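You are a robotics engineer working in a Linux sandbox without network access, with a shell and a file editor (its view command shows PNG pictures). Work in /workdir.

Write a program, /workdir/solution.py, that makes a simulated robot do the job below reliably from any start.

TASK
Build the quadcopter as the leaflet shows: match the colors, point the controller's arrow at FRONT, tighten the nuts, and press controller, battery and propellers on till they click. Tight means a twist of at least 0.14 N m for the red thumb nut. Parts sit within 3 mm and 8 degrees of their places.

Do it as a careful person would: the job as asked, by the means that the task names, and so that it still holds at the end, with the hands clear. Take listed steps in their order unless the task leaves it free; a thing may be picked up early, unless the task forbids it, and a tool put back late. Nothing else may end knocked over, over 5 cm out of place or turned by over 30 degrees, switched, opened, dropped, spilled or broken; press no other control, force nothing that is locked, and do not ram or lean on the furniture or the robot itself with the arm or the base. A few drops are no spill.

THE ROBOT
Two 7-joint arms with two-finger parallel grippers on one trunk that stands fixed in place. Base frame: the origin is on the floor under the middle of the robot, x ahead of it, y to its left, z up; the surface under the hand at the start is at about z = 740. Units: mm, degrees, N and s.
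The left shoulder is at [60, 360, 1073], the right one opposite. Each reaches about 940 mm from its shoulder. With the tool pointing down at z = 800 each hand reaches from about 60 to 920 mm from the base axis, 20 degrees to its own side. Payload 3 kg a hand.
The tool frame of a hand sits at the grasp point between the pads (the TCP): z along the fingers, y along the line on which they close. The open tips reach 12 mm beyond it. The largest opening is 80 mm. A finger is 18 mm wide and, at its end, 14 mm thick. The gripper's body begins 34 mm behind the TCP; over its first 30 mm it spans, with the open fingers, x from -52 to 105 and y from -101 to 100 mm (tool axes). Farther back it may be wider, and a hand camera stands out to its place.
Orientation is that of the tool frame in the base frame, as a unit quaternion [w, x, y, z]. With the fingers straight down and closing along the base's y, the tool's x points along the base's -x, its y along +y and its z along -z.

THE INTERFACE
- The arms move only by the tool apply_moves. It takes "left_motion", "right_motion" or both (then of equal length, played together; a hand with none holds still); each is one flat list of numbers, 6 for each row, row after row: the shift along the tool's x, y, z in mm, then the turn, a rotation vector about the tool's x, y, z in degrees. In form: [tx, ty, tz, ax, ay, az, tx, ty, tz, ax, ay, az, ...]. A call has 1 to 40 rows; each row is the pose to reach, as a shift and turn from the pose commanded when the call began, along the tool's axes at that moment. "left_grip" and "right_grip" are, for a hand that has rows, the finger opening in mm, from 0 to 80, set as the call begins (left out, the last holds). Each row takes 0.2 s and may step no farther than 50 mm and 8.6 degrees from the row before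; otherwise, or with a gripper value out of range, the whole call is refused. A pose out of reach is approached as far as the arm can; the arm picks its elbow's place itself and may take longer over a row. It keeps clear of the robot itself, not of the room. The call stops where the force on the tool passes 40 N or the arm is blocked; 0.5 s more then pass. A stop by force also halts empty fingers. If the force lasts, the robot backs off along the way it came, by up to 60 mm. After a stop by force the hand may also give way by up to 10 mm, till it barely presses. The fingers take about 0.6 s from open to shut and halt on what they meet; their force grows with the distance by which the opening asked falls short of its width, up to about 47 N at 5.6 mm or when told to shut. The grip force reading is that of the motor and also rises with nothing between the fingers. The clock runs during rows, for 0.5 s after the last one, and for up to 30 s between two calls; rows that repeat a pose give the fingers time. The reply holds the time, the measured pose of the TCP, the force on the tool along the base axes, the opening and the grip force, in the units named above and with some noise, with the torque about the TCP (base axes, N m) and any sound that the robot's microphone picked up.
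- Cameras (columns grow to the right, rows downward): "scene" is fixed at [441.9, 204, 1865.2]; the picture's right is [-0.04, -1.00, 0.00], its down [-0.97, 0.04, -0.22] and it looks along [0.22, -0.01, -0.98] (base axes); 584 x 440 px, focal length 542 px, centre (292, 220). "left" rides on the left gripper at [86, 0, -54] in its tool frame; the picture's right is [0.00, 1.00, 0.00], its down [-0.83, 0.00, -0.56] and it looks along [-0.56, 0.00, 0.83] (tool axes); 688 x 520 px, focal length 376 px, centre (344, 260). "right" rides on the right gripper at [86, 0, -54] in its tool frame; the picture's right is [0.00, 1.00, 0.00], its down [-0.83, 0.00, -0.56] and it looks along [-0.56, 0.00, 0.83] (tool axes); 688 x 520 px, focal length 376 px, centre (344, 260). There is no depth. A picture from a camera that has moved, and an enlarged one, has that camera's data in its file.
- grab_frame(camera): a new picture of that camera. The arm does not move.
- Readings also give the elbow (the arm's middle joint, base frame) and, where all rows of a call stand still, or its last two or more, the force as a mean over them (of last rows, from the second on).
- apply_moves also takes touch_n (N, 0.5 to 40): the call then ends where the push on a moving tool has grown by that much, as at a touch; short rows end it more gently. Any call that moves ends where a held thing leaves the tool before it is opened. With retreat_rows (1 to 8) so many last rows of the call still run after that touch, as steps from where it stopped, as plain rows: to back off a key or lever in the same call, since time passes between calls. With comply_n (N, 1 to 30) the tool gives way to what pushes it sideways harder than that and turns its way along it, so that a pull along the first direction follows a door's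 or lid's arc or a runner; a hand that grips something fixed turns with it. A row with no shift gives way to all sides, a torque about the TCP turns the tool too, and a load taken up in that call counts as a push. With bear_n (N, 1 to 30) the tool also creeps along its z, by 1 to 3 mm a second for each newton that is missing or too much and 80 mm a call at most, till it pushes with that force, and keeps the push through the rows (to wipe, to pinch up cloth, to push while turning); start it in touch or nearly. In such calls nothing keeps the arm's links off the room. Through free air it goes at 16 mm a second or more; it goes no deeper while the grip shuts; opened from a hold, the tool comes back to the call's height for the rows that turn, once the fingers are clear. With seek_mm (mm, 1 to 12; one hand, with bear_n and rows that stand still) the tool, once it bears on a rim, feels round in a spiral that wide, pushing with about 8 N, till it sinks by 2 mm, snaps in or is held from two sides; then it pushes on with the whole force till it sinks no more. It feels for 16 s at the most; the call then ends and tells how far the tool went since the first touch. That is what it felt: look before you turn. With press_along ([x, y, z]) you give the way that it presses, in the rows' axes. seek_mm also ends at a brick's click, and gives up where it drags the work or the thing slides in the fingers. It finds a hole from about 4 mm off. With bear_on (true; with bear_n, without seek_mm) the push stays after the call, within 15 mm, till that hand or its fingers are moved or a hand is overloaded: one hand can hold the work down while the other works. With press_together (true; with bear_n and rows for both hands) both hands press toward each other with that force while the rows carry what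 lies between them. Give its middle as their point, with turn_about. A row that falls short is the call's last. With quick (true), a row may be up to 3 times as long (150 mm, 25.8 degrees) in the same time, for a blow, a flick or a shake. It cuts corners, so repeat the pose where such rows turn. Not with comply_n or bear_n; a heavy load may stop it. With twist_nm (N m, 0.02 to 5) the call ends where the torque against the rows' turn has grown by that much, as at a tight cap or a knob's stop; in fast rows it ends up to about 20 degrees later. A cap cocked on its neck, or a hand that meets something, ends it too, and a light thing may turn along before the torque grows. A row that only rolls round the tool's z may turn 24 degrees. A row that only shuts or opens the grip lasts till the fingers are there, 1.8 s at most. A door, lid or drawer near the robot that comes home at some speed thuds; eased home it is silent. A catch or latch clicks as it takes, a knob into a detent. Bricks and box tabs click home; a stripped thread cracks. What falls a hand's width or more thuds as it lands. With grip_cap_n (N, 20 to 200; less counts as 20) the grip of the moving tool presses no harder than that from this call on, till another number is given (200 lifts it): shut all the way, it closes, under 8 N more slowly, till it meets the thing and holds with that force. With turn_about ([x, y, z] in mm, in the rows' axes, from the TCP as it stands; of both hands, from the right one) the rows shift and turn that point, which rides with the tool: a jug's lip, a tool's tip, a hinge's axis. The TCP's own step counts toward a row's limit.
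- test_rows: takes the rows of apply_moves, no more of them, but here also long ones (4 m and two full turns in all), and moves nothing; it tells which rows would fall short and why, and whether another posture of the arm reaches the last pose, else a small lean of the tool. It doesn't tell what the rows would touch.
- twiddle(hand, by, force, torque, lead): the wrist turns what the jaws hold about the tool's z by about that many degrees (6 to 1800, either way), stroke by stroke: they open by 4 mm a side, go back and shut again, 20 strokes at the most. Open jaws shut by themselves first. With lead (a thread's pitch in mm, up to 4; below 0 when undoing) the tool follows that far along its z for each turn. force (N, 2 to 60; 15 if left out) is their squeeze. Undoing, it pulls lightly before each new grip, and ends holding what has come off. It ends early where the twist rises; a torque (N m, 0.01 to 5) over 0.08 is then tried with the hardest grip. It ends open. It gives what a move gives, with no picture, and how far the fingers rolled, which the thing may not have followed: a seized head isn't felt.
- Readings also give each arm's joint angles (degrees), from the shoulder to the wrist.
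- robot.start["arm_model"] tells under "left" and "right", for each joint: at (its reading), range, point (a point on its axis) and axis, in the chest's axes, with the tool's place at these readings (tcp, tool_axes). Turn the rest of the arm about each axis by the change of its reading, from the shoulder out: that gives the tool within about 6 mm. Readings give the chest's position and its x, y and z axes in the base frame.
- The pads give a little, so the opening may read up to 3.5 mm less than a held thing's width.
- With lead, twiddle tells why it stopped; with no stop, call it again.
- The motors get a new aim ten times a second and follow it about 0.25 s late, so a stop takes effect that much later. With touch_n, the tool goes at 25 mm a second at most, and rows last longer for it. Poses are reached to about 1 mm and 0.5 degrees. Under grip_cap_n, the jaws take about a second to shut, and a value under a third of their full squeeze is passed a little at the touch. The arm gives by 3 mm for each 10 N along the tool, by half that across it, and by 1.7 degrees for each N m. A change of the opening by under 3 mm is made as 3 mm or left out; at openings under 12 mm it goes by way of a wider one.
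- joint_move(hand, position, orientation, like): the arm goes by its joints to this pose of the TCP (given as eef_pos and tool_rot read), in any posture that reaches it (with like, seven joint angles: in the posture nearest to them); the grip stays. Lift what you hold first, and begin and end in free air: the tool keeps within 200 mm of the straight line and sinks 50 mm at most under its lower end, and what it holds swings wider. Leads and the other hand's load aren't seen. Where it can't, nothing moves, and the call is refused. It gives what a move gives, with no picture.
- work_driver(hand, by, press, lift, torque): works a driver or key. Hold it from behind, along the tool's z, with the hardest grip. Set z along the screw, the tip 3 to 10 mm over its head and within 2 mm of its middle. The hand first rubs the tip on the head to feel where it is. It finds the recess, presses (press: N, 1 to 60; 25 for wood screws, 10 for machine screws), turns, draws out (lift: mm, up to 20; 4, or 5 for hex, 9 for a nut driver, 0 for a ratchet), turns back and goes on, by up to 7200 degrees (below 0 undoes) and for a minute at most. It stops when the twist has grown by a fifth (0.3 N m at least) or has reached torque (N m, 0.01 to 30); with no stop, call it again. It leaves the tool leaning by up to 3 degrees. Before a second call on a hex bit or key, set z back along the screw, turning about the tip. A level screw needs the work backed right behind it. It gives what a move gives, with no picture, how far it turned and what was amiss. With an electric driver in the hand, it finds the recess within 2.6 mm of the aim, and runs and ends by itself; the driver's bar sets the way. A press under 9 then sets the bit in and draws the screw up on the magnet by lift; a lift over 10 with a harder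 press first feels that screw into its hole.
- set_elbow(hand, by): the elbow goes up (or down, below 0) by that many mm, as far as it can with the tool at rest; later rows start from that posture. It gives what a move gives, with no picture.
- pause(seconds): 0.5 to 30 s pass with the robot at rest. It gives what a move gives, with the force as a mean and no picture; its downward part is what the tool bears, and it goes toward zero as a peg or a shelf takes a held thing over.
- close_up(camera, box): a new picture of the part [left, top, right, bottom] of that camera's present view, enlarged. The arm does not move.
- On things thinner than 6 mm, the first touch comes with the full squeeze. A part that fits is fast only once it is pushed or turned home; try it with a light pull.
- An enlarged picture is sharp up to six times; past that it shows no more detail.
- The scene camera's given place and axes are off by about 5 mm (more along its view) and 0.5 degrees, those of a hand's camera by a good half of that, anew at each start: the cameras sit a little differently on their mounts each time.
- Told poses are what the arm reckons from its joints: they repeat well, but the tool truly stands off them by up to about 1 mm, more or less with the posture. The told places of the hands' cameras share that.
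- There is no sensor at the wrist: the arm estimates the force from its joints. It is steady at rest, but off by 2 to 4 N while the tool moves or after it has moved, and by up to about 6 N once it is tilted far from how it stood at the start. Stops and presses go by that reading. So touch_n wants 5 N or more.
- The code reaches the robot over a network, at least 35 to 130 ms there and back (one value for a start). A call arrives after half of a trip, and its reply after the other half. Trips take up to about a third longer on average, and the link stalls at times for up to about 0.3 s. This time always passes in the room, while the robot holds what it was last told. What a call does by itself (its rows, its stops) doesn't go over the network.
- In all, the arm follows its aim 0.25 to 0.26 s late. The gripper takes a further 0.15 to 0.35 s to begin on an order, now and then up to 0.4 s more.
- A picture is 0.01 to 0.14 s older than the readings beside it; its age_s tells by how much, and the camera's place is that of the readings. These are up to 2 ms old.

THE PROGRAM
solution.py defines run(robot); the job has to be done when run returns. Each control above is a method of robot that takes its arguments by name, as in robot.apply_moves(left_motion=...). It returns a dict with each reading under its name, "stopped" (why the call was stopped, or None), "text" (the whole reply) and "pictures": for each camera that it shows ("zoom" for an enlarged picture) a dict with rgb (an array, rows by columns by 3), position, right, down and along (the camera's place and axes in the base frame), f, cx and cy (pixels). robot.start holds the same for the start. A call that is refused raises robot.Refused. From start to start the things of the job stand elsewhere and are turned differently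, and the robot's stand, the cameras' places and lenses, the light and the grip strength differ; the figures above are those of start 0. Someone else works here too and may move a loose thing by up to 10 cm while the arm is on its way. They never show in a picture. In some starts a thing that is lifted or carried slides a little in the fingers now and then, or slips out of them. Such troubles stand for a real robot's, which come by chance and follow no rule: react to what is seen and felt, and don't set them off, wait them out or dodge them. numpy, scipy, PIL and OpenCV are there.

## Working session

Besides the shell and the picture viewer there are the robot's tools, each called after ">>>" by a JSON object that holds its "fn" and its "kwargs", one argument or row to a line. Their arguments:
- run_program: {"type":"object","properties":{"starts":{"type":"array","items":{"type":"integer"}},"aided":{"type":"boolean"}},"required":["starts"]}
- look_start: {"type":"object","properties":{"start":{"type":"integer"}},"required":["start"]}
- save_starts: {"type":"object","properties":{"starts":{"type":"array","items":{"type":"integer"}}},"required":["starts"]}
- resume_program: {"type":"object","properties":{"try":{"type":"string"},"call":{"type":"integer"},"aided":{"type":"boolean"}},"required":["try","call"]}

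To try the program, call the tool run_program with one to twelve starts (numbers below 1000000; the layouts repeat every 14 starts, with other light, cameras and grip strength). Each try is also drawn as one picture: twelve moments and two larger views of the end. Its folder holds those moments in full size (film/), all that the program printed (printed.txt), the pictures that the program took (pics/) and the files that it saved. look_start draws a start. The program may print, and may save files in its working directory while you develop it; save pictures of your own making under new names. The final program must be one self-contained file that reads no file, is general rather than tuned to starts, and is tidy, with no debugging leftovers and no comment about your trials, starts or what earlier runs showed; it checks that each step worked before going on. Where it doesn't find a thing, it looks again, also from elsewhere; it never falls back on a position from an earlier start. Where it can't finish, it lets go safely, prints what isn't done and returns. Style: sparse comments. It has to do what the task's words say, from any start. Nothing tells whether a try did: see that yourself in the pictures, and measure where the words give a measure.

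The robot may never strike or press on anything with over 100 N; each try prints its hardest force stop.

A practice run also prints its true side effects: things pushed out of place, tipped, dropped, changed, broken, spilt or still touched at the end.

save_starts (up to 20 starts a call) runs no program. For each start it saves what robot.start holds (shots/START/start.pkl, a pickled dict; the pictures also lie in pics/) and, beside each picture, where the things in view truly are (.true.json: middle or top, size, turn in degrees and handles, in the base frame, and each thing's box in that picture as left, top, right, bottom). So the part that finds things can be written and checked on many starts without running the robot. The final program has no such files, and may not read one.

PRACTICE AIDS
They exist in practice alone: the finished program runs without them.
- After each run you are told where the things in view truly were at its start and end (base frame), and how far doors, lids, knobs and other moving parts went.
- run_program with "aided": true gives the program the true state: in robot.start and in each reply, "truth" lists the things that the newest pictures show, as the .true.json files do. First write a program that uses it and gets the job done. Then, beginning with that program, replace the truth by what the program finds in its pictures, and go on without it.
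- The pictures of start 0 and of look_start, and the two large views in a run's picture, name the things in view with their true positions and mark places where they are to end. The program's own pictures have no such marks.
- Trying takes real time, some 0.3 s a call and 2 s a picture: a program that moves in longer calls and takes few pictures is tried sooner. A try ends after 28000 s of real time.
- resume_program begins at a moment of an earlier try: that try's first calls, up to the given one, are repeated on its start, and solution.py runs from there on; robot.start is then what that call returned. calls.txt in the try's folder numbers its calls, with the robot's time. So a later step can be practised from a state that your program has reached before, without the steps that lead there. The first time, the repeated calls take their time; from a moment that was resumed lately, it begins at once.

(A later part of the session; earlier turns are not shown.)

View /workdir/v/a.png

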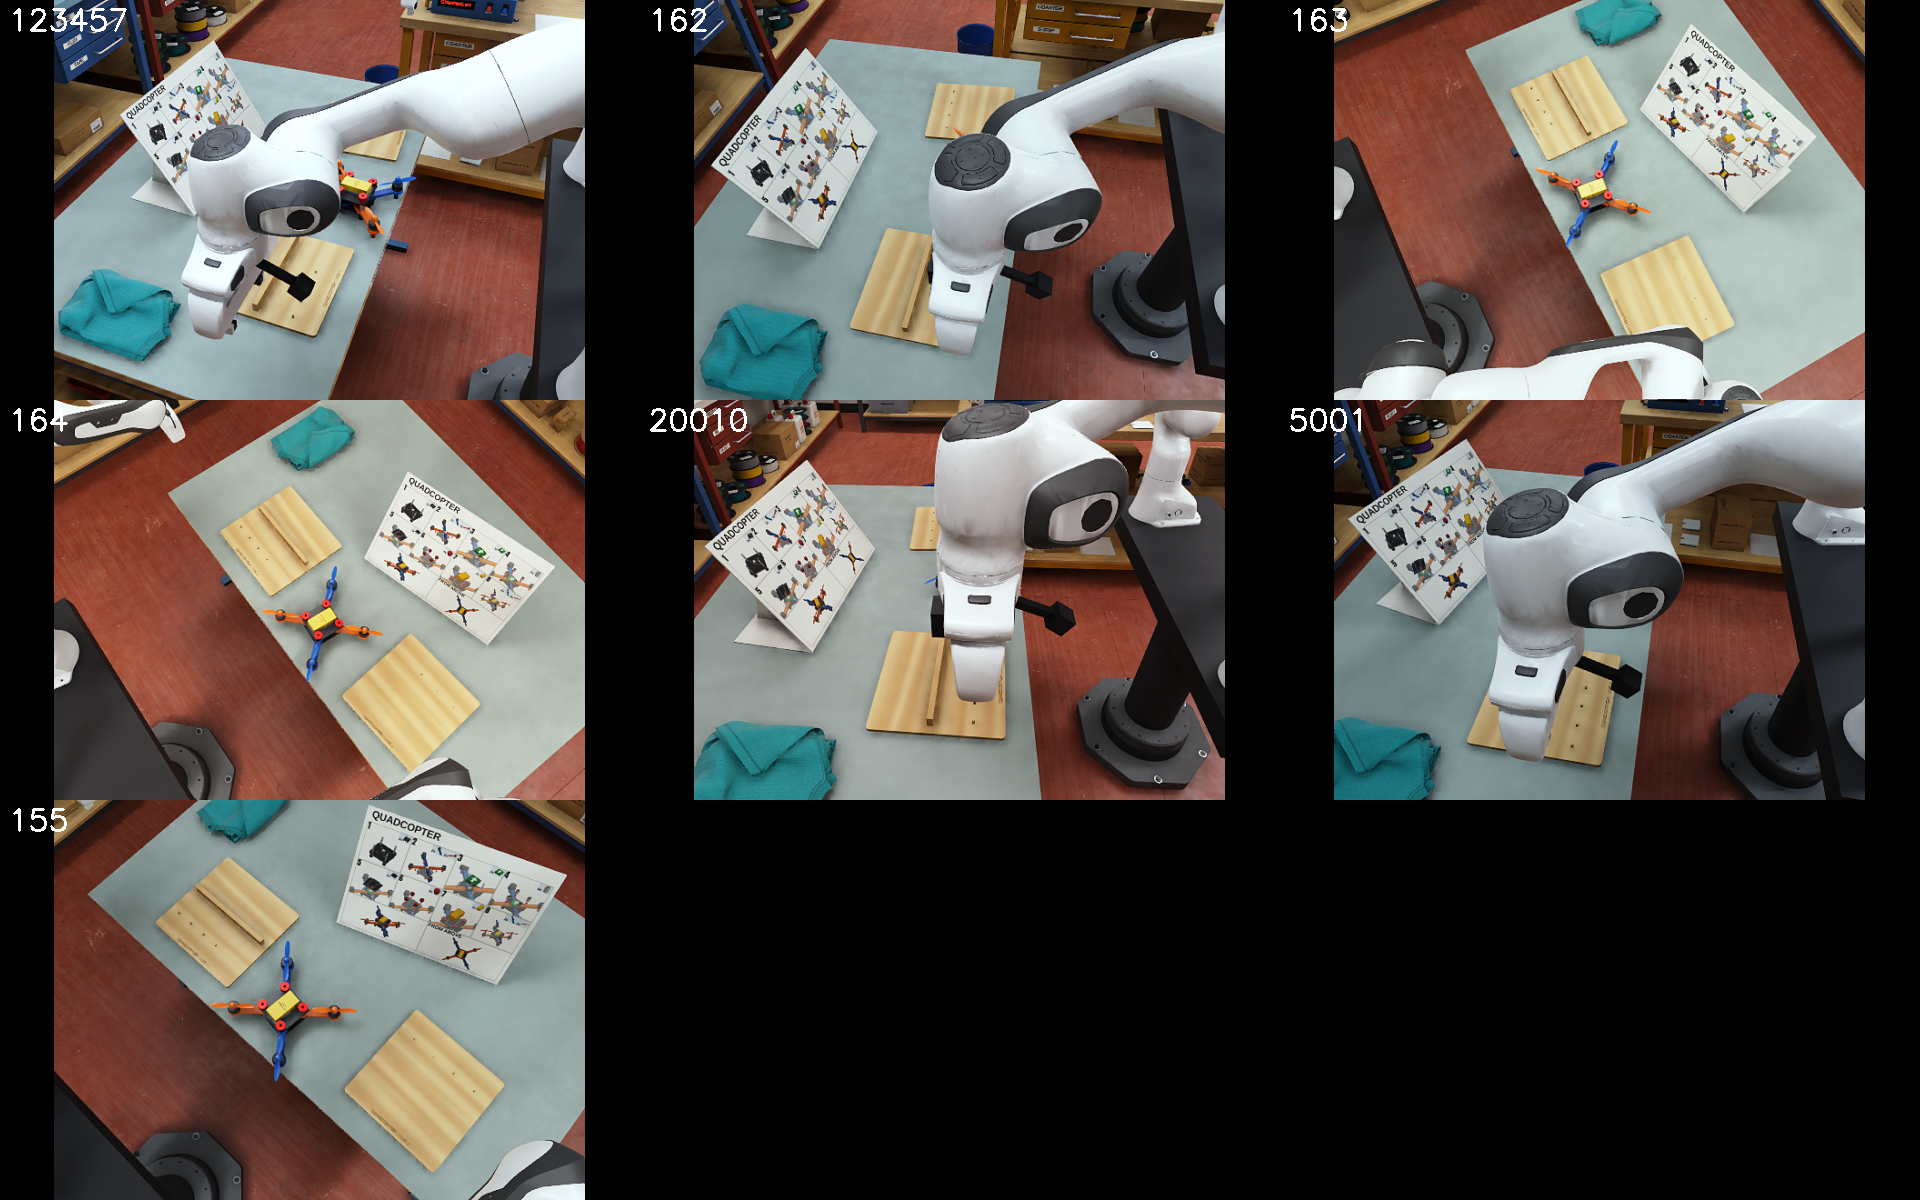

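View /workdir/v/b.png

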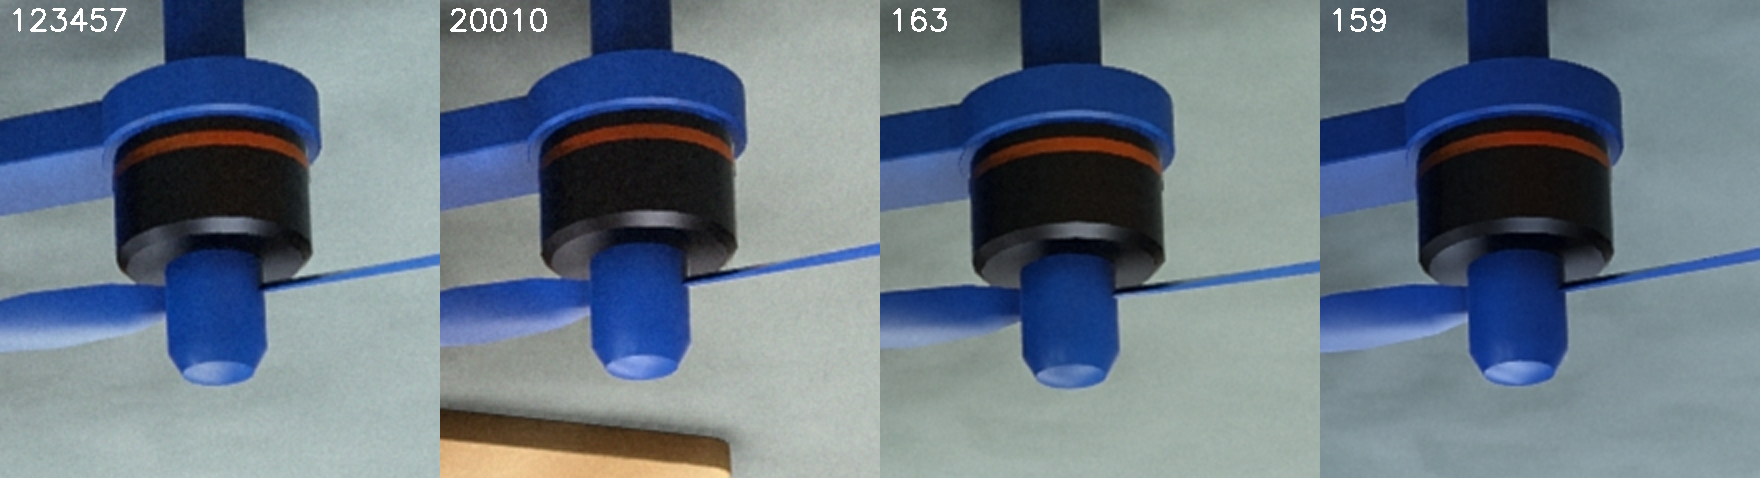

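```bash
cd /workdir && cmp solution.py runs/036_start162/solution.py && cmp solution.py runs/033_start154/solution.py && echo "solution.py is the file that ran"; cat runs/033_*/printed.txt runs/036_*/printed.txt | sed 's/the [a-z ]* slipped/PART slipped/; s/way to the .*/way/; s/the [a-z]* is not in/PART is not in/' | sort | uniq -c; grep -l slipped runs/03[36]_*/printed.txt | wc -l
```

```text
solution.py is the file that ran
     20 The quadcopter is built.
      2 Trouble: PART is not in the fingers as it should be
      7 Trouble: PART slipped out of the fingers
      2 Trouble: a nut has not come tight
      1 Trouble: no spacer was found
      3 Trouble: the fingers met something on their way
4
```

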